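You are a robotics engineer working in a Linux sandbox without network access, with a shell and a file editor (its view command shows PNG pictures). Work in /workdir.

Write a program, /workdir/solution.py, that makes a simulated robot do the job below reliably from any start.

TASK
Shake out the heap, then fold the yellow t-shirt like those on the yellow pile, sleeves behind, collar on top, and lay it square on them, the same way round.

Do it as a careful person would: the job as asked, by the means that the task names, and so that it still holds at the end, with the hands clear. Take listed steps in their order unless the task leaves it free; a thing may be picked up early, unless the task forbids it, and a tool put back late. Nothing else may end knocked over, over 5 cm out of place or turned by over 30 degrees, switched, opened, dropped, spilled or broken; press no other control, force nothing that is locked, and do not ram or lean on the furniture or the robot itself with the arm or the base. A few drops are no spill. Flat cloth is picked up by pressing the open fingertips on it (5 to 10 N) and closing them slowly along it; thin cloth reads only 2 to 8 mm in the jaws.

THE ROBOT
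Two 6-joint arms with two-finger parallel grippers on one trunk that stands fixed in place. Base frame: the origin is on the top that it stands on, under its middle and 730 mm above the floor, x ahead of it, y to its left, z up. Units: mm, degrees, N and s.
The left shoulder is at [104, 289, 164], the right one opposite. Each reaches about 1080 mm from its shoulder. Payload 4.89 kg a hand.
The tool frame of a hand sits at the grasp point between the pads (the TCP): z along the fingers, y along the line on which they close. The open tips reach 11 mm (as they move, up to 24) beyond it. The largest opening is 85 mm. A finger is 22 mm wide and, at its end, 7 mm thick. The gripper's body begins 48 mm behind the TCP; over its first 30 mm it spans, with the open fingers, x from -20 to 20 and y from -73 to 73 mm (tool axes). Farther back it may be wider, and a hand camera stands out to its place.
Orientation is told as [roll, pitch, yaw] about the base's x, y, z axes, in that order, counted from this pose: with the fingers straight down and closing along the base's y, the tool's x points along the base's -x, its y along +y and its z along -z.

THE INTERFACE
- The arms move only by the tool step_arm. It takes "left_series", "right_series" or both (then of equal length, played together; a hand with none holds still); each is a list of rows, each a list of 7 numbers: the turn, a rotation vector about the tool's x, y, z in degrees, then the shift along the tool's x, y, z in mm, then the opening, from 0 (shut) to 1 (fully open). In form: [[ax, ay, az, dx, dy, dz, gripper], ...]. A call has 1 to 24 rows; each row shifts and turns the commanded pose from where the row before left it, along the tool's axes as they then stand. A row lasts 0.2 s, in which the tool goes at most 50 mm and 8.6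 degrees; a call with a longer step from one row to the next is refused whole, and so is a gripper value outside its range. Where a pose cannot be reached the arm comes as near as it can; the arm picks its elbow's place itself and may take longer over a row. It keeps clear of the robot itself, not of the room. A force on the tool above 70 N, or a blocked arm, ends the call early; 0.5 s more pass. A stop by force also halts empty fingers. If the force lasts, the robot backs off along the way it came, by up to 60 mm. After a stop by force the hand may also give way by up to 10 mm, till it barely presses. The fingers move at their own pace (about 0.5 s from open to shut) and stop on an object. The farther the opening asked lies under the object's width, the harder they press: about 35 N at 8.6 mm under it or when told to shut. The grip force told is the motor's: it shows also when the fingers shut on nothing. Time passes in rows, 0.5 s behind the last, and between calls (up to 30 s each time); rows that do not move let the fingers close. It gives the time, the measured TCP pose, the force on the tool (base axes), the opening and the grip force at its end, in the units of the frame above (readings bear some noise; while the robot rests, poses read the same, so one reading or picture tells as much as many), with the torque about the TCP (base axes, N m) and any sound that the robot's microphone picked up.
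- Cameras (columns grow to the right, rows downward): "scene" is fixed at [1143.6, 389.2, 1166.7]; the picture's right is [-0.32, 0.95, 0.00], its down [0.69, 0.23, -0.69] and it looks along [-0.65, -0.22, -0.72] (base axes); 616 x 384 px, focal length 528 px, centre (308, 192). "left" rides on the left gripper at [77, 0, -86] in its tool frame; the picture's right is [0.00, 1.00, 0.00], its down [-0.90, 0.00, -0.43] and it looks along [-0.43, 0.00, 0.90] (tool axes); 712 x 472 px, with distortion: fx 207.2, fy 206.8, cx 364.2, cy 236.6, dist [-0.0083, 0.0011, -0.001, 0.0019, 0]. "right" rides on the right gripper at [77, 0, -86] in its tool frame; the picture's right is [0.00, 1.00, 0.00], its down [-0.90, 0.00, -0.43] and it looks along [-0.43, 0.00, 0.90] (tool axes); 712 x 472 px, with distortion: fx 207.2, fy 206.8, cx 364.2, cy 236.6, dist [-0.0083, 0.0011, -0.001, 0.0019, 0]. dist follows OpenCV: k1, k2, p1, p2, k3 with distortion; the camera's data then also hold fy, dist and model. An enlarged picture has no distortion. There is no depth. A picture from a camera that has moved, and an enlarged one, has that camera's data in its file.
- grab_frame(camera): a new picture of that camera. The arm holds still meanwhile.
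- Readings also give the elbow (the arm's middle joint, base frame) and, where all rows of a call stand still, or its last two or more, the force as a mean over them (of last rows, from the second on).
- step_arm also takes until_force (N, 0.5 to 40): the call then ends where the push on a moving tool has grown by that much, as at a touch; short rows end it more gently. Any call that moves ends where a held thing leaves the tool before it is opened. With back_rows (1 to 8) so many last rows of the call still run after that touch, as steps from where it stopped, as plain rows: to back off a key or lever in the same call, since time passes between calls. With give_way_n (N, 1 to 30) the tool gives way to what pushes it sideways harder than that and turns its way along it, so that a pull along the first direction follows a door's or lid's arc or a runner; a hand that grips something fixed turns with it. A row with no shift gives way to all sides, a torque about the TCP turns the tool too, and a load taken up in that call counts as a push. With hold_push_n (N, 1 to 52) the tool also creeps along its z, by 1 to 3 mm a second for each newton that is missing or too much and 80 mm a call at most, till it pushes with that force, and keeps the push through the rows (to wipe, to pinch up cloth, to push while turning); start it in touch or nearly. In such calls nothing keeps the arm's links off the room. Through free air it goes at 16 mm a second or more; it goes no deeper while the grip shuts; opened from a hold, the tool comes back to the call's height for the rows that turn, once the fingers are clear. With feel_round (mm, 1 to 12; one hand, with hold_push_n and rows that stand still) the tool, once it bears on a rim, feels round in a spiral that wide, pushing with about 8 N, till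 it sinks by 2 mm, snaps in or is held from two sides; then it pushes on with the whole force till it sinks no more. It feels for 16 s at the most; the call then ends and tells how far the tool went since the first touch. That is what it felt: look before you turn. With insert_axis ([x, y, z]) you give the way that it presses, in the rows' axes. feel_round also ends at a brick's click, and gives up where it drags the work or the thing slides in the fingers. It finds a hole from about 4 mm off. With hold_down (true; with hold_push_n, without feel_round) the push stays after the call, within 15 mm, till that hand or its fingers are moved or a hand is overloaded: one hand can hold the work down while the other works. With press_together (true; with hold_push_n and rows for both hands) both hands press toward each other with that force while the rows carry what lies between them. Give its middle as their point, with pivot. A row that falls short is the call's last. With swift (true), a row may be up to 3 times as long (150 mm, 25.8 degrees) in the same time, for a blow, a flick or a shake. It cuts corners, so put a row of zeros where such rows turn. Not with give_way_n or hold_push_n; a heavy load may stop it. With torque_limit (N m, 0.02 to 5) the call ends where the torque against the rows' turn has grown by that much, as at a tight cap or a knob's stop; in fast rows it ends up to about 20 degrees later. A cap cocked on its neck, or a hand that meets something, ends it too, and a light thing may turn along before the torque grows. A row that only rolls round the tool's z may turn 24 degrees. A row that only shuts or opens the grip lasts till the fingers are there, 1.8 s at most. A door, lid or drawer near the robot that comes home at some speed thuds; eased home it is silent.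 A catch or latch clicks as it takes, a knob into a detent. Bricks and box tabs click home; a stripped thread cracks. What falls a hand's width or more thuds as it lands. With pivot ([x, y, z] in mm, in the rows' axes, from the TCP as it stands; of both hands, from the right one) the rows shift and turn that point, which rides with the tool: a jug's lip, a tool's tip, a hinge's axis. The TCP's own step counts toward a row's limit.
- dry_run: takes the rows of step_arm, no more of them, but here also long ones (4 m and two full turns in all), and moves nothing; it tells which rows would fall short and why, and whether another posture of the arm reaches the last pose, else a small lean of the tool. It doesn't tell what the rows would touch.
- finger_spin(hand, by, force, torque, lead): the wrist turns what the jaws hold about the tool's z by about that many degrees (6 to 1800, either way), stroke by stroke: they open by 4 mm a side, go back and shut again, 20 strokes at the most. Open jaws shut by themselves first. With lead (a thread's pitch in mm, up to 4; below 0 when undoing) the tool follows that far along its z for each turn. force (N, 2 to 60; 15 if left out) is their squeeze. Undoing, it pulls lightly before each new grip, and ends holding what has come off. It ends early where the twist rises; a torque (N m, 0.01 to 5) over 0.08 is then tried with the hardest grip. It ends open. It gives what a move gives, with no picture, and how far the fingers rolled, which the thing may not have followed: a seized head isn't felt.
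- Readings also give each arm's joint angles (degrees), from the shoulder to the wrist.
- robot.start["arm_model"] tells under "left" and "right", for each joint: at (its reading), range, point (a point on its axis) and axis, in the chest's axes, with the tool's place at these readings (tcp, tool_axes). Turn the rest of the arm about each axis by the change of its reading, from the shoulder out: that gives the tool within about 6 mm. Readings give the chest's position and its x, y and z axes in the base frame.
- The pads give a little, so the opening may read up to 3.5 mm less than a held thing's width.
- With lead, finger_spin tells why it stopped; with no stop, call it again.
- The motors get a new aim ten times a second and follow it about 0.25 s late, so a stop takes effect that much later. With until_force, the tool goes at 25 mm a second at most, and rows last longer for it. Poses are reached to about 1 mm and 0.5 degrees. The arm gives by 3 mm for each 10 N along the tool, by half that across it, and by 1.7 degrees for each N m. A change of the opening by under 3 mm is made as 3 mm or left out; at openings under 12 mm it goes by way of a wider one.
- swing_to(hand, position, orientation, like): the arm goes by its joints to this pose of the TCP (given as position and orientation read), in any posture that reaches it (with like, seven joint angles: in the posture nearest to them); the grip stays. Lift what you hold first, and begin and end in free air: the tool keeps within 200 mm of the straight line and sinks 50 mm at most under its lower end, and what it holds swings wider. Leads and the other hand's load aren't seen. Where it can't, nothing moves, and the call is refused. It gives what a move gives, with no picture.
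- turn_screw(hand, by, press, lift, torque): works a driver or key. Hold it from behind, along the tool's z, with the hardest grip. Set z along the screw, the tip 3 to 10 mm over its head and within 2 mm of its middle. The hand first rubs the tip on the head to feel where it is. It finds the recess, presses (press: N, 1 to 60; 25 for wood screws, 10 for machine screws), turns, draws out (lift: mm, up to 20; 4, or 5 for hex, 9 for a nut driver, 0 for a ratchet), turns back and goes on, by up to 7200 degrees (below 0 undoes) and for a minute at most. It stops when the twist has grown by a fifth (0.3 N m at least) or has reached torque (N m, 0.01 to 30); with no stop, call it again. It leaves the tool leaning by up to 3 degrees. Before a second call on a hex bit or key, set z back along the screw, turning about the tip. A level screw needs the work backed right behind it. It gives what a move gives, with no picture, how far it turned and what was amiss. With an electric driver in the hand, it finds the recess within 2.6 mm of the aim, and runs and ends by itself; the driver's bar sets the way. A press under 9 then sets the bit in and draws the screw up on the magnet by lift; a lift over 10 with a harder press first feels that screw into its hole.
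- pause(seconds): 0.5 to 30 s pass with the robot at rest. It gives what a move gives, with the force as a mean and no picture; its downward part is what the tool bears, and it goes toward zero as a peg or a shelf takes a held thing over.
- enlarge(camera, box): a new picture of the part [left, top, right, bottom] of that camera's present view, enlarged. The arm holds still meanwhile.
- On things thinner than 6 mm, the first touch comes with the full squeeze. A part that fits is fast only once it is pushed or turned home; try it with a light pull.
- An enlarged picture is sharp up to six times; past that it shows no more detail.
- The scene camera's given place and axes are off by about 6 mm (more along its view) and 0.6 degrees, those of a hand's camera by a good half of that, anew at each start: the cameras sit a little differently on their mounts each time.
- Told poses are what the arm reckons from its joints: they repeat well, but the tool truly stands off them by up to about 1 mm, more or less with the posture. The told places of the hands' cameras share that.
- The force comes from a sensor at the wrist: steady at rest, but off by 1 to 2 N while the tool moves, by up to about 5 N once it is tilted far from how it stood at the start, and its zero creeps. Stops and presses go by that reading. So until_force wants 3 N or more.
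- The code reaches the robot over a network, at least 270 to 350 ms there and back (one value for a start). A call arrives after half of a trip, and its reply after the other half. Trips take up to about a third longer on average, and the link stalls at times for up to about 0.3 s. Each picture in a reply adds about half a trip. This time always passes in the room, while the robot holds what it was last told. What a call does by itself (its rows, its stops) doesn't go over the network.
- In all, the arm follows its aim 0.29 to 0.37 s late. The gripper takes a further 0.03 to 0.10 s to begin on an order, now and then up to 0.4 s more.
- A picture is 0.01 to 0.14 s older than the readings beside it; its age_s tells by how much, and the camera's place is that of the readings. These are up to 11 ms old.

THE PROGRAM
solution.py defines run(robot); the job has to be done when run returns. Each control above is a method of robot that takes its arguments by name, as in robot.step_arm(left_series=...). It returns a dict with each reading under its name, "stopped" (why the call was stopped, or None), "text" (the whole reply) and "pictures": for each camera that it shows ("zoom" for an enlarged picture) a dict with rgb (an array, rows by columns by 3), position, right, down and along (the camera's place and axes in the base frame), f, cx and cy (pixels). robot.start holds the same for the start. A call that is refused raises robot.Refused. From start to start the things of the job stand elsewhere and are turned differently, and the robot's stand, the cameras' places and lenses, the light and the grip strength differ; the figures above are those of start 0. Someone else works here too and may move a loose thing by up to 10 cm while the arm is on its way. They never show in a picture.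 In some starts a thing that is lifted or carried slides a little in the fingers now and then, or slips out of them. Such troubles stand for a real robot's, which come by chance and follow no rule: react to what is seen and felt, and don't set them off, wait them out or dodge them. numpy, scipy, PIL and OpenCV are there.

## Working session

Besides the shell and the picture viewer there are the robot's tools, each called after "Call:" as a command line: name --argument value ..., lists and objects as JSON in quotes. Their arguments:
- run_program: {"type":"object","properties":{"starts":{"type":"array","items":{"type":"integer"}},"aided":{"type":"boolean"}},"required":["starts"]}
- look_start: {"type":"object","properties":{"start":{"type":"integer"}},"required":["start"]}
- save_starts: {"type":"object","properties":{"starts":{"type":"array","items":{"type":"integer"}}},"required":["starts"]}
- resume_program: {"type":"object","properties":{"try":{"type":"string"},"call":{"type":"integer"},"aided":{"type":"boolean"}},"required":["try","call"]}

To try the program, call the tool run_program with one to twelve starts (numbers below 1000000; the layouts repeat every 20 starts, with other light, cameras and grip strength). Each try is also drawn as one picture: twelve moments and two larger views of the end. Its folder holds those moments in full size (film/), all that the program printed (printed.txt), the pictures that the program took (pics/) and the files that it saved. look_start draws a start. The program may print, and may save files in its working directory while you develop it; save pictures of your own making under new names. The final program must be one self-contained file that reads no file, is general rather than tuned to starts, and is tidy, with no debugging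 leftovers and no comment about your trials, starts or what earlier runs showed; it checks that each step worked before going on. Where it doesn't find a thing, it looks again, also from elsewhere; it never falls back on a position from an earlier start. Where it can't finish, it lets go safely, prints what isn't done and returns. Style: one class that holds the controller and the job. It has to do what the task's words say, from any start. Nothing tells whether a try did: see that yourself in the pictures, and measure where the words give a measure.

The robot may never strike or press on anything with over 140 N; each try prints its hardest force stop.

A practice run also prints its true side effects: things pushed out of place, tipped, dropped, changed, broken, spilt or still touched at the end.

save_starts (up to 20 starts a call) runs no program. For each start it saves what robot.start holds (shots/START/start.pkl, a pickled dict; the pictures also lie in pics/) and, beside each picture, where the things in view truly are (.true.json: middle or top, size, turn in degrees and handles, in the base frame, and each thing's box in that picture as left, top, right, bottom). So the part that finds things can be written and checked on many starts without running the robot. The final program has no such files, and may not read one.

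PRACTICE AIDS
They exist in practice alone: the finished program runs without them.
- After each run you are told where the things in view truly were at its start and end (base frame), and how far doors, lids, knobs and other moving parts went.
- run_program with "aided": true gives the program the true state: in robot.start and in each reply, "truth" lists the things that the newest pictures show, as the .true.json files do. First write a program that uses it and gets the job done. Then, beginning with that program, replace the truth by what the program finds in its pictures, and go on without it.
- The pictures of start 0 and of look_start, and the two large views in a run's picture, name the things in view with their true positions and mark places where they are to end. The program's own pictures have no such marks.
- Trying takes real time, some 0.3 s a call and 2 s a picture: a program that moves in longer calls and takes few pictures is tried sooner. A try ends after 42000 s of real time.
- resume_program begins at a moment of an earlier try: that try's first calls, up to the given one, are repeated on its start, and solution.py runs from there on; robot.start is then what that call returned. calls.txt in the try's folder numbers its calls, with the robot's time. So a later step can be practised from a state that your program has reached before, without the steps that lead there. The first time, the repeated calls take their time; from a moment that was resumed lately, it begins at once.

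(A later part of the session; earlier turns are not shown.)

```bash
cd /workdir; cat dev/src/1_head.py dev/src/2_motion.py
```

```text
"""Shakes out a yellow t-shirt, folds it like those on the pile and lays it on them.

A hand's pose is seven numbers: the point where its shut fingertips meet (x, y, z), its yaw,
the lean of its fingers (towards x and y, in degrees) and the gap of its jaws.
"""
import itertools

import cv2
import numpy as np
from scipy.spatial.transform import Rotation as Rot

HANDS = ("left", "right")
SIDE = {"left": 1.0, "right": -1.0}
OTHER = {"left": "right", "right": "left"}
UP = np.array([0.0, 0.0, 1.0])
TOOL_DOWN = np.diag([-1.0, 1.0, -1.0])
FULL_GAP = 85.0
TIP = 24.0
PINCH_GAP = 50.0

# The shirt lying flat: across from its middle line, and along from its middle towards the collar.
HALF_LENGTH = 245.0
HALF_WIDTH = 170.0
RIGHT_HALF = np.array([(53, 0), (146, -48), (260, -126), (208, -213), (HALF_WIDTH, -205), (HALF_WIDTH, -2 * HALF_LENGTH)]) + (0, HALF_LENGTH)
SHIRT = np.vstack([[(0, HALF_LENGTH - 10)], RIGHT_HALF, RIGHT_HALF[::-1] * (-1, 1)])
PILE_HEIGHT = 50.0
PRINT_AT = np.array([0.0, HALF_LENGTH - 157.0])

# Plan views of the table share one grid.
CELL = 4.0
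EXTENT = 900.0
GRID = np.stack(np.meshgrid(*[np.arange(-EXTENT, EXTENT, CELL)] * 2, indexing="ij"), -1)


class Setback(Exception):
    """A step did not work."""


def unit(v):
    v = np.asarray(v, float)
    return v / max(np.linalg.norm(v), 1e-9)


def heading(deg):
    return np.array([np.cos(np.radians(deg)), np.sin(np.radians(deg))])


def bearing(v):
    return float(np.degrees(np.arctan2(v[1], v[0])))


def wrap(deg):
    return (deg + 180.0) % 360.0 - 180.0


def across(v):
    return np.array([-v[1], v[0]])


def at(xy, z):
    return np.array([xy[0], xy[1], z], float)


def placed(points, origin, turn):
    """Points of a pattern whose second axis is laid along the bearing `turn`."""
    points, along = np.asarray(points, float), heading(turn)
    return origin - points[..., :1] * across(along) + points[..., 1:] * along


def attitude(yaw, lean):
    tilt = Rot.from_rotvec([lean[1], -lean[0], 0.0], degrees=True)
    return (tilt * Rot.from_euler("z", yaw, degrees=True)).as_matrix() @ TOOL_DOWN


def tool_frame(pose):
    axes = attitude(pose[3], pose[4:6])
    return pose[:3] - TIP * axes[:, 2], axes


def shifted(pose, by=(0.0, 0.0), up=0.0, gap=None):
    return np.array([*(pose[:3] + at(by, up)), *pose[3:6], pose[6] if gap is None else gap])


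def segment_gaps(a, b, c, d):
    """Distances between all segments a-b and all segments c-d."""
    u, v, w = (b - a)[:, None], (d - c)[None], a[:, None] - c[None]
    uu, vv, uv = (u * u).sum(-1) + 1e-9, (v * v).sum(-1) + 1e-9, (u * v).sum(-1)
    uw, vw = (u * w).sum(-1), (v * w).sum(-1)
    s = np.clip((uv * vw - vv * uw) / (uu * vv - uv * uv + 1e-6), 0, 1)
    t = np.clip((uv * s + vw) / vv, 0, 1)
    s = np.clip((uv * t - uw) / uu, 0, 1)
    return np.linalg.norm(w + s[..., None] * u - t[..., None] * v, axis=-1)


def creased(polygon, point, normal):
    """The two layers of a polygon whose part beyond a line is folded over that line."""
    layers = []
    for sign in (-1.0, 1.0):
        depth, kept = sign * (polygon - point) @ normal, []
        for p, q, a, b in zip(polygon, np.roll(polygon, -1, 0), depth, np.roll(depth, -1)):
            if a >= 0:
                kept.append(p)
            if a * b < 0:
                kept.append(p + (q - p) * a / (a - b))
        kept = np.array(kept)
        layers.append(kept - 2 * np.maximum((kept - point) @ normal, 0)[:, None] * normal)
    return layers


def stamp(polygons, corner=(-EXTENT, -EXTENT), shape=GRID.shape[:2]):
    """Polygons drawn into a grid that begins at `corner`."""
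    image = np.zeros(shape, np.uint8)
    for polygon in polygons:
        cv2.fillPoly(image, [np.round((polygon - corner)[:, ::-1] * 16 / CELL).astype(np.int32)], 1, shift=4)
    return image


def cell_of(xy):
    return np.clip(np.round((np.asarray(xy) + EXTENT) / CELL).astype(int), 0, len(GRID) - 1)


def patches(mask):
    """The connected parts of a mask, largest first, without specks."""
    mask = cv2.morphologyEx(mask.astype(np.uint8), cv2.MORPH_OPEN, np.ones((3, 3), np.uint8))
    _, labels, stats, _ = cv2.connectedComponentsWithStats(mask)
    return [labels == 1 + k for k in np.argsort(-stats[1:, 4]) if stats[1 + k, 4] * CELL ** 2 > 2500]


def filled(mask):
    contours, _ = cv2.findContours(mask.astype(np.uint8), cv2.RETR_EXTERNAL, cv2.CHAIN_APPROX_SIMPLE)
    return cv2.drawContours(np.zeros(mask.shape, np.uint8), contours, -1, 1, -1) > 0


def outline_box(points):
    """Middle, bearing and size (along that bearing, across it) of the rectangle that a patch fills best."""
    def box(angle):
        axes = np.array([heading(angle), heading(angle + 90.0)])
        low, high = np.percentile(points @ axes.T, [3, 97], axis=0)
        return (low + high) / 2 @ axes, angle, (high - low) / 0.94

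    return min(map(box, np.arange(0.0, 90.0, 1.0)), key=lambda found: found[2].prod())


class ShirtFolder:
    def __init__(self, robot):
        self.robot = robot
        self.now = robot.start
        self.base = {h: np.array(robot.start["arm_model"][h]["point"][0][:2], float) for h in HANDS}
        self.pose = {h: self.read_pose(h, self.now[h + "_finger_gap"] if self.now[h + "_finger_gap"] > 20 else 0.0) for h in HANDS}
        self.table = None
        self.pile = None
        self.carrier = None

    # ---- the arms' geometry

    def read_pose(self, hand, gap):
        axes = Rot.from_euler("xyz", self.now[hand + "_orientation"], degrees=True).as_matrix() @ TOOL_DOWN
        lean = unit(axes[:2, 2]) * np.degrees(np.arccos(np.clip(-axes[2, 2], -1, 1)))
        yaw = bearing((attitude(0.0, lean) @ TOOL_DOWN).T @ axes @ TOOL_DOWN[:, 0])
        return self.stance(hand, np.array(self.now[hand + "_position"]) + TIP * axes[:, 2], yaw, min(gap, FULL_GAP), lean)

    def stance(self, hand, tip, yaw, gap=0.0, lean=None):
        """A pose, by default leaning so that the wrist keeps off the arm's foot and the mast, and within reach."""
        out = tip[:2] - self.base[hand]
        radius = np.linalg.norm(out)
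        if lean is None:
            lean = unit(out) * (np.interp(np.hypot(radius, tip[2] + 100), [730, 900], [0, 50]) - np.interp(radius, [200, 330], [32, 0]))
            lean = lean - unit(tip[:2]) * np.interp(np.linalg.norm(tip[:2]), [110, 190], [25, 0])
        middle = -SIDE[hand] * (wrap(-SIDE[hand] * bearing(out) - 60.0) + 60.0 - np.degrees(np.arcsin(134.0 / max(radius, 270.0))))
        return np.array([*tip, middle + wrap(yaw - middle), *lean, gap], float)

    def arm(self, hand, pose):
        """Joint angles, spare reach and link capsules (ends, ends, radii) of an arm at a pose."""
        flip = np.array([1.0, -SIDE[hand], 1.0])
        tcp, axes = tool_frame(pose)
        tcp, x, y, z = tcp * flip, axes[:, 0] * flip, axes[:, 1] * flip, axes[:, 2] * flip
        foot = at(self.base[hand], 164.0) * flip
        wrist = tcp - 242.0 * z
        radius = np.linalg.norm((wrist - foot)[:2])
        q1 = wrap(bearing(wrist - foot) - np.degrees(np.arcsin(min(1.0, 134.0 / radius))))
        e = at(heading(q1), 0.0)
        n = at(across(e), 0.0)
        axis = unit(np.cross(z, n))
        knuckle = wrist - 100.0 * axis
        out, rise = (knuckle - foot) @ e, knuckle[2] - foot[2]
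        span = np.hypot(out, rise)
        q3 = np.arccos(np.clip((span ** 2 - 425.0 ** 2 - 392.0 ** 2) / (2 * 425.0 * 392.0), -1, 1))
        q2 = np.arctan2(out, rise) - np.arctan2(392.0 * np.sin(q3), 425.0 + 392.0 * np.cos(q3))
        q4 = (np.degrees(q2 + q3 - np.arctan2(axis @ e, axis[2])) + 166.0) % 360.0 - 76.0
        q5 = np.degrees(np.arccos(np.clip(-z @ n, -1, 1)))
        q6, about = -np.degrees(np.arctan2(np.cross(axis, x) @ z, -axis @ x)), q1 + SIDE[hand] * pose[3]
        q = np.array([q1, np.degrees(q2), np.degrees(q3), q4, q5, about + wrap(q6 - about)])
        elbow = foot + 425.0 * (np.sin(q2) * e + np.cos(q2) * UP)
        links = [
            (foot - 164.0 * UP, foot + 10.0 * UP, 75.0),
            (foot, foot + 150.0 * n, 62.0),
            (foot + 138.0 * n, elbow + 138.0 * n, 55.0),
            (elbow + 150.0 * n, elbow, 62.0),
            (elbow + 7.0 * n, knuckle - 127.0 * n, 45.0),
            (knuckle - 140.0 * n, knuckle, 45.0),
            (knuckle - 15.0 * axis, wrist, 45.0),
            (wrist - 15.0 * z, tcp - 110.0 * z, 45.0),
            (tcp - 65.0 * z - 50.0 * y, tcp - 65.0 * z + 50.0 * y, 25.0),
            (tcp - 100.0 * z + 75.0 * x, tcp - 150.0 * z + 90.0 * x, 24.0),
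            (tcp - 50.0 * z, tcp, 20.0),
        ]
        ends = [np.array([link[i] for link in links]) * flip for i in (0, 1)]
        return q, min(815.0 - span, radius - 140.0), (*ends, np.array([link[2] for link in links]))

    def margins(self, poses):
        """How far (mm) these poses keep from the reach, the joints' ends, the mast, the table and the arms."""
        low, high = np.array([-170, -95, 2, -66, 15, -175]), np.array([170, 112, 164, 273, 165, 175])
        mast = (np.array([[0, 0, 0], [0, 0, 0], [-85, 10, 95.0]]), np.array([[0, 0, 1300], [0, 0, 70], [55, 10, 95.0]]), np.array([22, 50, 36.0]))

        def gaps(a, b):
            return segment_gaps(a[0], a[1], b[0], b[1]) - a[2][:, None] - b[2][None]

        found, bodies = {}, []
        for hand, pose in poses.items():
            q, spare, body = self.arm(hand, pose)
            own = gaps(body, body)
            found[hand + " reach"] = spare + 15.0
            found[hand + " joints"] = 10.0 + 3.0 * min((q - low).min(), (high - q).min())
            found[hand + " mast"] = gaps(body, mast).min()
            found[hand + " arm"] = min(own[5:, :3].min() - 25.0, own[7:, 3:5].min() + 10.0)
            found[hand + " table"] = (np.minimum(body[0], body[1])[:, 2] - body[2])[2:10].min() + 10.0
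            bodies.append(body)
        if len(bodies) == 2:
            found["both arms"] = gaps(*bodies).min()
        return found

    def leeway(self, poses):
        return min(self.margins(poses).values())

    def steps(self, paths, far, turn):
        """The poses along paths that are played together, in steps of at most `far` mm and `turn` degrees."""
        here = dict(self.pose)
        for i in range(max(map(len, paths.values()))):
            goal = {h: path[min(i, len(path) - 1)] for h, path in paths.items()}
            change = [goal[h] - here[h] for h in paths]
            spin = [np.hypot(d[3], np.linalg.norm(d[4:6])) + 0.3 * min(abs(d[3]), np.linalg.norm(d[4:6])) for d in change]
            count = int(max(max((np.linalg.norm(d[:3]) + 0.42 * np.linalg.norm(d[4:6])) / far, s / turn) for d, s in zip(change, spin))) + 1
            for k in range(1, count + 1):
                yield {**here, **{h: shifted(here[h] + d * k / count, gap=goal[h][6]) for h, d in zip(paths, change)}}
            here.update(goal)

    def path_leeway(self, paths):
        return min(self.leeway(poses) for poses in self.steps(paths, 70.0, 25.0))

    # ---- motion

    def holds(self, hand):
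        return self.pose[hand][6] == 0 and self.now[hand + "_finger_gap"] > 0.8

    def play(self, paths, pace=48.0, **options):
        """Runs the hands along their paths at `pace` mm a row; tells whether they got to the end."""
        turn = 8.2 if pace < 50 else 24.0
        if pace > 50:
            options["swift"] = True
        steps = list(self.steps(paths, pace, turn))
        for first in range(0, len(steps), 24):
            rows = {h + "_series": [] for h in paths}
            for poses in steps[first:first + 24]:
                for h in paths:
                    (p, axes), (q, new) = tool_frame(self.pose[h]), tool_frame(poses[h])
                    spin = Rot.from_matrix(axes.T @ new).as_rotvec(degrees=True)
                    rows[h + "_series"].append([float(v) for v in (*spin, *(axes.T @ (q - p)), poses[h][6] / FULL_GAP)])
                    self.pose[h] = poses[h]
            self.now = self.robot.step_arm(**rows, **options)
            told = {h: self.read_pose(h, self.pose[h][6]) for h in paths}
            arrived = not self.now["stopped"] and all(np.linalg.norm((told[h] - self.pose[h])[:3]) < 12 for h in paths)
            if not arrived or "hold_push_n" in options:
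                self.pose.update(told)
            if self.now["stopped"] or not (arrived or "hold_push_n" in options):
                return False
        return True

    def move(self, paths, pace=140.0):
        """Like play, for paths that have to be clear and to be run to their end with all that is held."""
        if self.path_leeway(paths) < -5:
            raise Setback("a way is not clear")
        holding = [h for h in paths if self.holds(h) and all(pose[6] == 0 for pose in paths[h])]
        arrived = self.play(paths, pace)
        if not all(map(self.holds, holding)):
            raise Setback("the cloth slipped out of the fingers")
        if not arrived:
            raise Setback("a hand did not arrive")

    def carried(self, hand, tips, turn=0.0):
        """A path through these fingertip points with shut jaws."""
        path = [self.stance(hand, np.asarray(tip, float), 0.0) for tip in tips]
        for i, pose in enumerate(path):
            pose[3] = self.pose[hand][3] + turn * (i + 1) / len(path)
        return path

    def rest_pose(self, hand, swing=0.0):
        """A pose beside the table, `swing` degrees farther round to the arm's own side."""
        tip = at(self.base[hand] + 370.0 * heading(SIDE[hand] * swing), 330.0)
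        return self.stance(hand, tip, SIDE[hand] * (swing - 10.0), FULL_GAP)

    def make_room(self, hand, poses):
        """Swings the idle arm aside as far as the working hand needs at these poses."""
        idle, swings = OTHER[hand], [0.0, 45.0, 90.0, 115.0]
        room = [min(12.0, *(self.margins({hand: pose, idle: self.rest_pose(idle, swing)})["both arms"] for pose in poses)) for swing in swings]
        self.move({idle: [self.rest_pose(idle, swing) for swing in swings[:int(np.argmax(room)) + 1]]})

    def to_look(self, hands, x=270.0):
        """Paths that bring the hands' cameras over the front of the table."""
        paths = {}
        for h in hands:
            aside = SIDE[h] * bearing(self.pose[h][:2] - self.base[h])
            paths[h] = [self.rest_pose(h, swing) for swing in (75.0, 30.0) if 170 > aside > swing + 20] + [self.look_pose(h, (x, SIDE[h] * 190.0))]
        return paths

    def look_pose(self, hand, xy, height=590.0, yaw=None):
        """A pose that puts the hand's camera over a point, with the fingers well out of the view."""
        yaw = 0.0 if yaw is None else yaw
        lean = -4.0 * heading(yaw)
        return self.stance(hand, at(xy, height) + attitude(yaw, lean) @ (-77.0, 0.0, 86.0 + TIP), yaw, FULL_GAP, lean)

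    def pinch_poses(self, hand, spot, outward, height):
        """Both ways round of standing open over an edge, the inner fingertip on `spot`."""
        poses = []
        for yaw in (bearing(outward) - 90.0, bearing(outward) + 90.0):
            options = [self.stance(hand, at(spot + outward * PINCH_GAP / 2, height + abs(lean) / 6.0), yaw, PINCH_GAP, lean * heading(yaw)) for lean in (0, -12, 12, -22, 22, -32, 32)]
            poses.append(max(options, key=lambda pose: min(self.leeway({hand: pose}), 14.0)))
        return poses

    def pinch(self, edges, then=None, height=5.0):
        """Pinches up edges of cloth, given for each hand as (spot of the inner fingertip, outward direction).

        The wrists are turned so that they can go on to the fingertip points and turns in `then`.
        """
        best = None
        for choice in itertools.product(*[self.pinch_poses(h, *edge, height) for h, edge in edges.items()]):
            poses = dict(zip(edges, choice))
            room = self.path_leeway({h: [shifted(pose, up=110), pose] for h, pose in poses.items()})
            for later in then or []:
                ahead = {h: self.stance(h, tip, 0.0) for h, (tip, _) in later.items()}
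                for h, (_, turn) in later.items():
                    ahead[h][3] = poses.get(h, self.pose[h])[3] + turn
                room = min(room, self.leeway({**self.pose, **ahead} if len(edges) == 1 and self.pose[OTHER[next(iter(edges))]][6] > 0 else ahead))
            score = min(room, 16.0) - 0.02 * sum(abs(pose[3] - self.pose[h][3]) for h, pose in poses.items())
            if best is None or score > best[0]:
                best = (score, poses)
        poses = best[1]
        self.move({h: [shifted(pose, up=up) for up in (110, 50, 18, 4, 0)] for h, pose in poses.items()})
        gaps = [PINCH_GAP] * 4 + list(np.arange(PINCH_GAP - 11, 5, -11)) + [0.0]
        paths = {}
        for h, (_, outward) in edges.items():
            paths[h] = [shifted(poses[h], outward * (gap - PINCH_GAP) / 2, gap=gap) for gap in gaps]
        self.play(paths, hold_push_n=7.0)
        return all(map(self.holds, edges))

    def let_go(self, onward):
        """Opens the jaws and rises, brushing each cloth's end over in the given direction."""
        moves = ((8, 0, 20), (16, 1, 36), (24, 3, PINCH_GAP), (45, 8, PINCH_GAP), (55, 45, PINCH_GAP), (55, 110, PINCH_GAP))
        return {h: [shifted(self.pose[h], np.asarray(d) * by, up + 1.5 * i, gap) for i, (by, up, gap) in enumerate(moves, 1)] for h, d in onward.items()}
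```

```bash
cd /workdir; cat dev/src/3_sight.py dev/src/4_survey.py dev/src/5_open.py
```

```text
    # ---- pictures

    def picture(self, camera):
        self.now = self.robot.grab_frame(camera=camera)
        return self.now["pictures"][camera]

    @staticmethod
    def plan_view(picture, height):
        """Hue, saturation and brightness of a hand's picture on the level `height`; black where the hand hides it."""
        rays = np.dstack([GRID, np.full(GRID.shape[:2], height)]).astype(np.float32) - np.float32(picture["position"])
        right, down, depth = (rays @ np.float32(picture[axis]) for axis in ("right", "down", "along"))
        x, y = right / np.maximum(depth, 1.0), down / np.maximum(depth, 1.0)
        hidden = (depth < 1.0) | (np.abs(x) > 2) | (np.abs(y) > 2) | ((y > 0.13) & (np.abs(x) < 0.36 + 1.45 * y))
        x, y = np.where(hidden, 0, x), np.where(hidden, 0, y)
        k1, k2, p1, p2, k3 = (float(k) for k in picture["dist"])
        r = x * x + y * y
        gain = 1 + r * (k1 + r * (k2 + r * k3))
        u = picture["f"] * (x * gain + 2 * p1 * x * y + p2 * (r + 2 * x * x)) + picture["cx"]
        v = picture["fy"] * (y * gain + p1 * (r + 2 * y * y) + 2 * p2 * x * y) + picture["cy"]
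        rgb = cv2.remap(np.asarray(picture["rgb"], np.float32) / 255.0, np.float32(np.where(hidden, -9, u)), np.float32(v), cv2.INTER_LINEAR)
        return cv2.cvtColor(rgb, cv2.COLOR_RGB2HSV)

    @staticmethod
    def colours(hsv):
        """Where a plan view shows yellow cloth, and where the table's top."""
        hue, saturation, value = cv2.split(hsv)
        yellow = (hue > 32.5) & (hue < 62) & (saturation > 0.47) & (value > 0.12)
        green = (hue > 55) & (hue < 160) & (saturation > 0.1) & (saturation <= 0.47) & (value > 0.1)
        return yellow, green

    def on_table(self, xy):
        """How far a point lies inside the table's edge."""
        return cv2.pointPolygonTest(self.table.astype(np.float32), (float(xy[0]), float(xy[1])), True)

    def look(self, hands, height=3.0):
        """The shirt in plan: 1 on it, -1 on the bare table, 0 where unseen; and the plan views."""
        views = [self.plan_view(self.picture(h), height) for h in hands]
        votes = sum(yellow.astype(int) - green for yellow, green in map(self.colours, views))
        top = stamp([self.table]) > 0
        near = cv2.dilate(np.uint8(top), np.ones((31, 31), np.uint8)) > 0
        off_pile = np.linalg.norm(GRID - self.pile[0], axis=-1) > 200
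        parts = [part for part in patches((votes > 0) & near & off_pile) if (part & top).sum() * CELL ** 2 > 4000]
        if not parts:
            raise Setback("the shirt is not in view")
        seen = np.where(top, -1.0, 0.0) * (votes < 0)
        seen[filled(parts[0]) & (votes >= 0)] = 1.0
        return seen.astype(np.float32), views

    def match(self, seen, shapes, turns, origin=None):
        """The shape (a list of polygons), place and turn that cover the seen cloth best, and the share that is amiss."""
        low = np.clip(cell_of(GRID[seen > 0].mean(0)) - 125, 0, len(GRID) - 250)
        window = np.s_[low[0]:low[0] + 250, low[1]:low[1] + 250]
        worth = np.where(seen == 0, np.float32(-0.05), seen)[window]

        def best_place(k, turn):
            polygons = [placed(polygon, np.zeros(2), turn) for polygon in shapes[k]]
            corner = np.vstack(polygons).min(0)
            size = tuple((np.ptp(np.vstack(polygons), axis=0) / CELL + 2).astype(int))
            score = cv2.matchTemplate(worth, np.float32(stamp(polygons, corner, size)), cv2.TM_CCORR)
            places = GRID[window][:score.shape[0], :score.shape[1]] - corner
            if origin is not None:
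                score = score - 0.04 * ((places - origin) ** 2).sum(-1)
            return score.max(), k, turn, places.reshape(-1, 2)[score.argmax()]

        _, k, turn, _ = max((best_place(k, turn) for k in range(len(shapes)) for turn in turns), key=lambda found: found[0])
        _, k, turn, place = max((best_place(k, turn + by) for by in np.arange(-4.5, 5, 1.5)), key=lambda found: found[0])
        cover = stamp([placed(polygon, place, turn) for polygon in shapes[k]]) > 0
        return k, place, turn, float(((seen > 0) & ~cover | (seen < 0) & cover).sum() / (seen > 0).sum())

    @staticmethod
    def local_shift(seen, polygons, point):
        """How far the outline round a point lies from that of the polygons, and the share that is amiss even so."""
        i, j = cell_of(point)
        window = np.s_[i - 18:i + 19, j - 18:j + 19]
        model = np.float32((2.0 * stamp(polygons) - 1)[window] * (np.linalg.norm(GRID[window] - point, axis=-1) < 72))
        around = seen[i - 28:i + 29, j - 28:j + 29]
        wrong = (cv2.matchTemplate(np.abs(around), np.abs(model), cv2.TM_CCORR) - cv2.matchTemplate(around, model, cv2.TM_CCORR)) / 2
        shifts = GRID[:21, :21] - GRID[10, 10]
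        k = (wrong + 0.015 * (shifts ** 2).sum(-1)).argmin()
        return shifts.reshape(-1, 2)[k], float(wrong.ravel()[k] / np.abs(model).sum())

    def print_mask(self, views, cloth):
        """Where the dark disc with its orange middle shows on the cloth."""
        found = np.zeros(cloth.shape, bool)
        for hsv in views:
            yellow, green = self.colours(hsv)
            if (yellow & cloth).any():
                hue, value = hsv[..., 0], hsv[..., 2] / np.median(hsv[..., 2][yellow & cloth])
                found |= cloth & ~green & (value > 0.05) & ((value < 0.6) | (hue < 28))
        return found

    @staticmethod
    def farthest_tip(seen, direction):
        """The cloth's outermost end in a direction, and the way that it points."""
        cloth = GRID[seen > 0]
        reach = cloth @ direction
        tip = cloth[np.argmax(reach)]
        tip = cloth[(reach > reach.max() - 5) & (np.linalg.norm(cloth - tip, axis=1) < 40)].mean(0)
        return tip, unit(tip - cloth[np.linalg.norm(cloth - tip, axis=1) < 55].mean(0))

    # ---- the table and the pile

    def round_mast(self, hand, start, goal):
        """A path between the arm's foot and the mast, from a pose in front to one behind or back."""
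        angles = [wrap(-SIDE[hand] * bearing(pose[:2] - self.base[hand]) - 90.0) + 90.0 for pose in (start, goal)]
        path = []
        for angle in sorted((70.0, 95.0, 120.0, 145.0), reverse=angles[0] > angles[1]):
            if min(angles) + 10 < angle < max(angles) - 10:
                share = (angle - angles[0]) / (angles[1] - angles[0])
                pose = start + (goal - start) * share
                pose[:2] = self.base[hand] + np.interp(angle, [70, 120, 145], [280, 275, 330]) * heading(-SIDE[hand] * angle)
                pose[4:6] = -15.0 * heading(-SIDE[hand] * angle)
                path.append(shifted(pose, gap=goal[6]))
        return path + [goal]

    def look_round(self):
        """Finds the table's top and the pile, from in front of the mast and from behind it."""
        front = {h: self.look_pose(h, (440.0, SIDE[h] * 230.0), 600.0) for h in HANDS}
        rear = {h: self.look_pose(h, (-150.0, SIDE[h] * 280.0), 600.0, -SIDE[h] * 85.0) for h in HANDS}
        self.move({h: [front[h]] for h in HANDS})
        pictures = [self.picture(h) for h in HANDS]
        self.move({h: self.round_mast(h, front[h], rear[h]) for h in HANDS})
        pictures += [self.picture(h) for h in HANDS]
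        for middle in self.read_survey(pictures):
            self.carrier = min(HANDS, key=lambda h: np.linalg.norm(middle - self.base[h]))
            self.pile = self.measure_pile(middle)
            self.move({self.carrier: [rear[self.carrier]]})
            if self.pile:
                break
        self.move({h: self.round_mast(h, rear[h], front[h]) for h in HANDS})
        if not self.pile:
            raise Setback("the pile is not in view")

    def read_survey(self, pictures):
        """Notes the table's outline and returns the middles of the yellow things on it, the hindmost first."""
        yellow, green = np.any([self.colours(self.plan_view(picture, 0.0)) for picture in pictures], axis=0)
        tops = [part for whole in patches(yellow | green)[:1] for part in patches(whole & green)]
        if not tops:
            raise Setback("the table is not in view")
        self.table = cv2.convexHull(GRID[np.any(tops, axis=0)].astype(np.float32))[:, 0].astype(float)
        yellow = sum(self.colours(self.plan_view(picture, 40.0))[0].astype(int) for picture in pictures) > 0
        middles = [GRID[part].mean(0) for part in patches(yellow) if part.sum() * CELL ** 2 > 12000]
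        return sorted((m for m in middles if self.on_table(m) > 60 and m[0] < 60), key=lambda m: m[0])

    def view_over(self, hand, xy, height):
        """The clear pose nearest to having the hand's camera over a point behind the mast."""
        for pull in (0.0, 60.0, 120.0, 180.0, 240.0):
            spot = xy + pull * unit(np.array([-200.0, SIDE[hand] * 230.0]) - xy)
            for yaw in (120.0, 150.0, 90.0, 180.0, 60.0):
                pose = self.look_pose(hand, spot, height, -SIDE[hand] * yaw)
                if self.path_leeway({hand: [pose]}) > 8:
                    return pose
        raise Setback("the pile is out of reach")

    def measure_pile(self, middle):
        """Middle, collar bearing and (width, length) of the pile's top shirt, looked at from close by."""
        found = None
        for _ in range(3):
            self.move({self.carrier: [self.view_over(self.carrier, middle, 500.0)]})
            found = self.folded_shirt(self.plan_view(self.picture(self.carrier), PILE_HEIGHT), middle)
            if not found or np.linalg.norm(found[0] - middle) < 40:
                break
            middle = found[0]
        return found

    def folded_shirt(self, hsv, near):
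        """Middle, collar bearing and (width, length) of a folded shirt that a plan view shows near a point, or None."""
        yellow = self.colours(hsv)[0] & (np.linalg.norm(GRID - near, axis=-1) < 270)
        if yellow.sum() * CELL ** 2 < 12000:
            return None
        hue, saturation = np.median(hsv[yellow], axis=0)[:2]
        for part in patches(yellow & (hsv[..., 0] > hue - 5) & (hsv[..., 1] > 0.84 * saturation))[:1]:
            part = stamp([cv2.convexHull(GRID[part].astype(np.float32))[:, 0]]) > 0
            middle, angle, size = outline_box(GRID[part])
            discs = patches(self.print_mask([hsv], cv2.erode(np.uint8(part), np.ones((5, 5), np.uint8)) > 0))
            if discs and part.sum() * CELL ** 2 > 0.85 * size.prod() and 160 < size.min() and size.max() < 330:
                k = max(range(4), key=lambda quarter: heading(angle + 90 * quarter) @ (middle - GRID[discs[0]].mean(0)))
                return middle, wrap(angle + 90 * k), size if k % 2 else size[::-1]
        return None

    # ---- opening the shirt out

    def choose_layout(self):
        """Picks the middle and collar bearing at which the shirt is folded, by the room on the table."""
        self.hem_hand, self.top_hand = self.carrier, OTHER[self.carrier]
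        side, options = SIDE[self.top_hand], []
        for tilt, out, along in itertools.product(range(0, 21, 5), range(190, 260, 10), range(-20, 140, 10)):
            turn = side * (90.0 - tilt)
            middle = out * heading(-side * tilt) + along * heading(turn)
            far_hem, far_sleeve, near_hem, near_sleeve, hem = placed(
                [(side * u, v) for u, v in ((185, 50 - HALF_LENGTH), (250, HALF_LENGTH - 150), (-130, 25 - HALF_LENGTH), (-200, HALF_LENGTH - 135), (20, 5 - HALF_LENGTH))], middle, turn)
            room = [self.on_table(far_hem), self.on_table(far_sleeve) + 10, out - 195.0, np.linalg.norm(near_sleeve) - 135,
                    min(np.linalg.norm(p - self.base[self.hem_hand]) for p in (near_hem, hem)) - 230, np.linalg.norm(near_sleeve - self.base[self.top_hand]) - 215, 40.0 - abs(middle[1])]
            options.append((min(room) + 0.05 * sum(min(r, 40) for r in room) - 0.5 * tilt, middle, turn))
        _, self.middle, self.turn = max(options, key=lambda option: option[0])

    def shake_heap(self):
        """Takes the heap by its top, shakes it and draws it out on the table."""
        self.move({h: [self.look_pose(h, (300.0, SIDE[h] * 190.0))] for h in HANDS})
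        cloth = self.look(HANDS, 30.0)[0] > 0
        spot = GRID.reshape(-1, 2)[cv2.distanceTransform(np.uint8(cloth), cv2.DIST_L2, 5).argmax()]
        hand = self.hem_hand
        yaw = max((-SIDE[hand] * turn for turn in (45, 75, 15, 105)), key=lambda y: min(15, self.leeway({hand: self.stance(hand, at(spot, 20), y)})))
        self.make_room(hand, [self.stance(hand, at(spot, z), yaw) for z in (20.0, 260.0)])
        for height in (72.0, 40.0, 16.0):
            over = self.stance(hand, at(spot, height), yaw, FULL_GAP)
            self.move({hand: [shifted(over, up=up) for up in (120, 50, 15, 0)] + [shifted(over, up=2 * i, gap=gap) for i, gap in enumerate((40, 0, 0), 1)]})
            if self.holds(hand):
                break
        else:
            self.move({hand: [shifted(self.pose[hand], up=60, gap=PINCH_GAP)]})
            if not self.pinch({hand: (spot, heading(yaw + 90))}):
                raise Setback("the heap could not be picked up")
        side = SIDE[hand]
        shakes = [(300, -side * 110 + side * 25 * (-1) ** i, 470 + 45 * (-1) ** i) for i in range(5)]
        self.move({hand: self.carried(hand, [at(spot, 260)] + shakes, turn=-side * 45 - self.pose[hand][3])}, 110.0)
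        self.move({hand: self.carried(hand, [(300, -side * 110, 320), (290, side * 80, 110), (280, side * 190, 45)])}, 70.0)
        self.move({hand: self.let_go({hand: (0, 0)})[hand] + [self.rest_pose(hand)], OTHER[hand]: [self.pose[OTHER[hand]]] * 5 + [self.side_look(OTHER[hand], -side * 70)]})

    def side_look(self, hand, y):
        return self.look_pose(hand, (290.0, y), 430.0, -SIDE[hand] * 10.0)

    def pinch_trailing_end(self, hand, then):
        """Pinches the end of the cloth that lies farthest towards the hand's own side."""
        for _ in range(3):
            tip, outward = self.farthest_tip(self.look([hand])[0], np.array([0.0, SIDE[hand]]))
            if self.pinch({hand: (tip - 42.0 * outward, outward)}, then):
                return
            self.move({hand: [shifted(self.pose[hand], up=80, gap=PINCH_GAP), self.side_look(hand, tip[1])]})
        raise Setback("the cloth's end could not be pinched")

    def find_hem_corner(self):
        """Hangs the shirt from the end that hung lowest; what then hangs lowest is a corner of the hem."""
        hand, other, side = self.top_hand, self.hem_hand, SIDE[self.top_hand]
        high, low, wide = np.array([300, -side * 70, 620.0]), np.array([300, side * 270, 235.0]), np.array([210, side * 285, 400.0])
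        self.pinch_trailing_end(hand, [{hand: (tip, 0.0)} for tip in (high, low, wide)])
        lift = [self.pose[hand][:3] + 60 * UP, (300, 0, 320), high, high - 70 * UP, high, high - 70 * UP, high]
        self.move({hand: self.carried(hand, lift)}, 100.0)
        draw = self.carried(hand, [(300, -side * 70, 530), (300, side * 130, 300), low])
        self.move({hand: draw, other: [self.pose[other]] * 2 + [self.side_look(other, -side * 170)]}, 70.0)
        self.pinch_trailing_end(other, [{other: (np.array([x, -side * 285, z]), 0.0)} for x, z in ((210, 400.0), (480, 40.0))])
        return np.linalg.norm(self.pose[hand][:3] - self.pose[other][:3])

    def spread(self, slack_width, height):
        """Raises both hands and draws them apart till the cloth is taut; returns how far apart they are."""
        self.move({h: self.carried(h, [self.pose[h][:3] + 50 * UP, (370, SIDE[h] * slack_width / 2, height)]) for h in HANDS}, 100.0)
        self.play({h: self.carried(h, [(370, SIDE[h] * (slack_width / 2 + 95), height)]) for h in HANDS}, until_force=3.0)
        if not all(map(self.holds, HANDS)):
            raise Setback("the cloth slipped out of the fingers")
        return self.pose["left"][1] - self.pose["right"][1] - 16.0

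    def lay_outward(self, ys, depth, raised=(0.0, 0.0)):
        """Lays cloth that hangs `depth` under both hands on the table, drawing it away from the mast."""
        near = 200.0 if depth < 400 else 150.0
        path = [(near, depth + 45, 0), (near, depth, 0), (near + 0.55 * depth, 0.45 * depth, 0.6), (near + 0.95 * depth, 40.0, 1)]
        self.move({h: self.carried(h, [(x + k * extra, y, z + (1 - k) * extra) for x, z, k in path]) for h, y, extra in zip(HANDS, ys, raised)}, 75.0)

    def pinch_sleeve(self):
        """From a shirt laid doubled along a diagonal, takes a sleeve that lies free; tells whether it is the one over the held hem corner."""
        hand, hem = self.top_hand, self.pose[self.hem_hand][:2]
        line = self.pose[hand][:2] - hem
        self.move({hand: self.let_go({hand: (0, 0)})[hand][:3] + [shifted(self.pose[hand], up=90, gap=PINCH_GAP), self.look_pose(hand, (300.0, SIDE[hand] * 60.0), 500.0)]})
        seen = self.look([hand])[0] * (GRID[..., 0] < hem[0] - 70)
        corner, mirror = np.array([15 - HALF_WIDTH, 15 - HALF_LENGTH]), (SIDE[hand], 1.0)
        slants = np.arange(14.0, 55.0, 5.0)

        def doubled(points, slant):
            along, beside = (points - corner) @ heading(90 - slant), (points - corner) @ heading(-slant)
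            return np.stack([-np.abs(beside), along], -1) * mirror

        shapes = [[doubled(layer, slant) for layer in creased(SHIRT, corner, heading(-slant))] for slant in slants]
        k, origin, turn, _ = self.match(seen, shapes, bearing(line) + np.array([-9.0, 0.0, 9.0]), hem)
        same_side = slants[k] > 31
        edge, inside = np.array([(205.0, HALF_LENGTH - 88), (185.0, HALF_LENGTH - 117)]) * (-1 if same_side else 1, 1)
        edge, inside = placed(doubled(np.array([edge, inside]), slants[k]), origin, turn)
        outward = unit(edge - inside)
        spot = self.edge_along(seen, inside, outward) - 33.0 * outward
        ahead = [{hand: (np.array([x, SIDE[hand] * 220, z]), 0.0), self.hem_hand: (np.array([x, -SIDE[hand] * 170, z]), 0.0)} for x, z in ((150, 450.0), (520, 40.0))]
        if not self.pinch({hand: (spot, outward)}, ahead):
            raise Setback("the sleeve could not be pinched")
        return same_side

    @staticmethod
    def edge_along(seen, start, outward):
        """Where the cloth ends on a line through a point near its edge."""
        line = start + np.arange(-60.0, 100.0, 2.0)[:, None] * outward
        inside = np.where(seen[tuple(cell_of(line).T)] > 0, 1, -1)
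        return line[np.argmax(np.cumsum(inside))]

    def drop_far_side(self):
        self.move({h: path[:3] + [shifted(path[2], up=90), self.look_pose(h, (300.0, SIDE[h] * 190.0))] for h, path in self.let_go({h: (1, 0) for h in HANDS}).items()})

    def open_out(self):
        """From any state to the shirt lying roughly flat across the table."""
        self.shake_heap()
        side = SIDE[self.top_hand]
        width = self.spread(self.find_hem_corner() - 70.0, 400.0)
        for _ in range(3):
            self.lay_outward((width / 2, -width / 2), 320.0)
            if self.pinch_sleeve():
                width = self.spread(300.0, 480.0)
                self.lay_outward((width / 2 + side * 25, -width / 2 + side * 25), 410.0)
                return self.drop_far_side()
            width = self.spread(470.0, 400.0)
        raise Setback("the shirt did not open")
```

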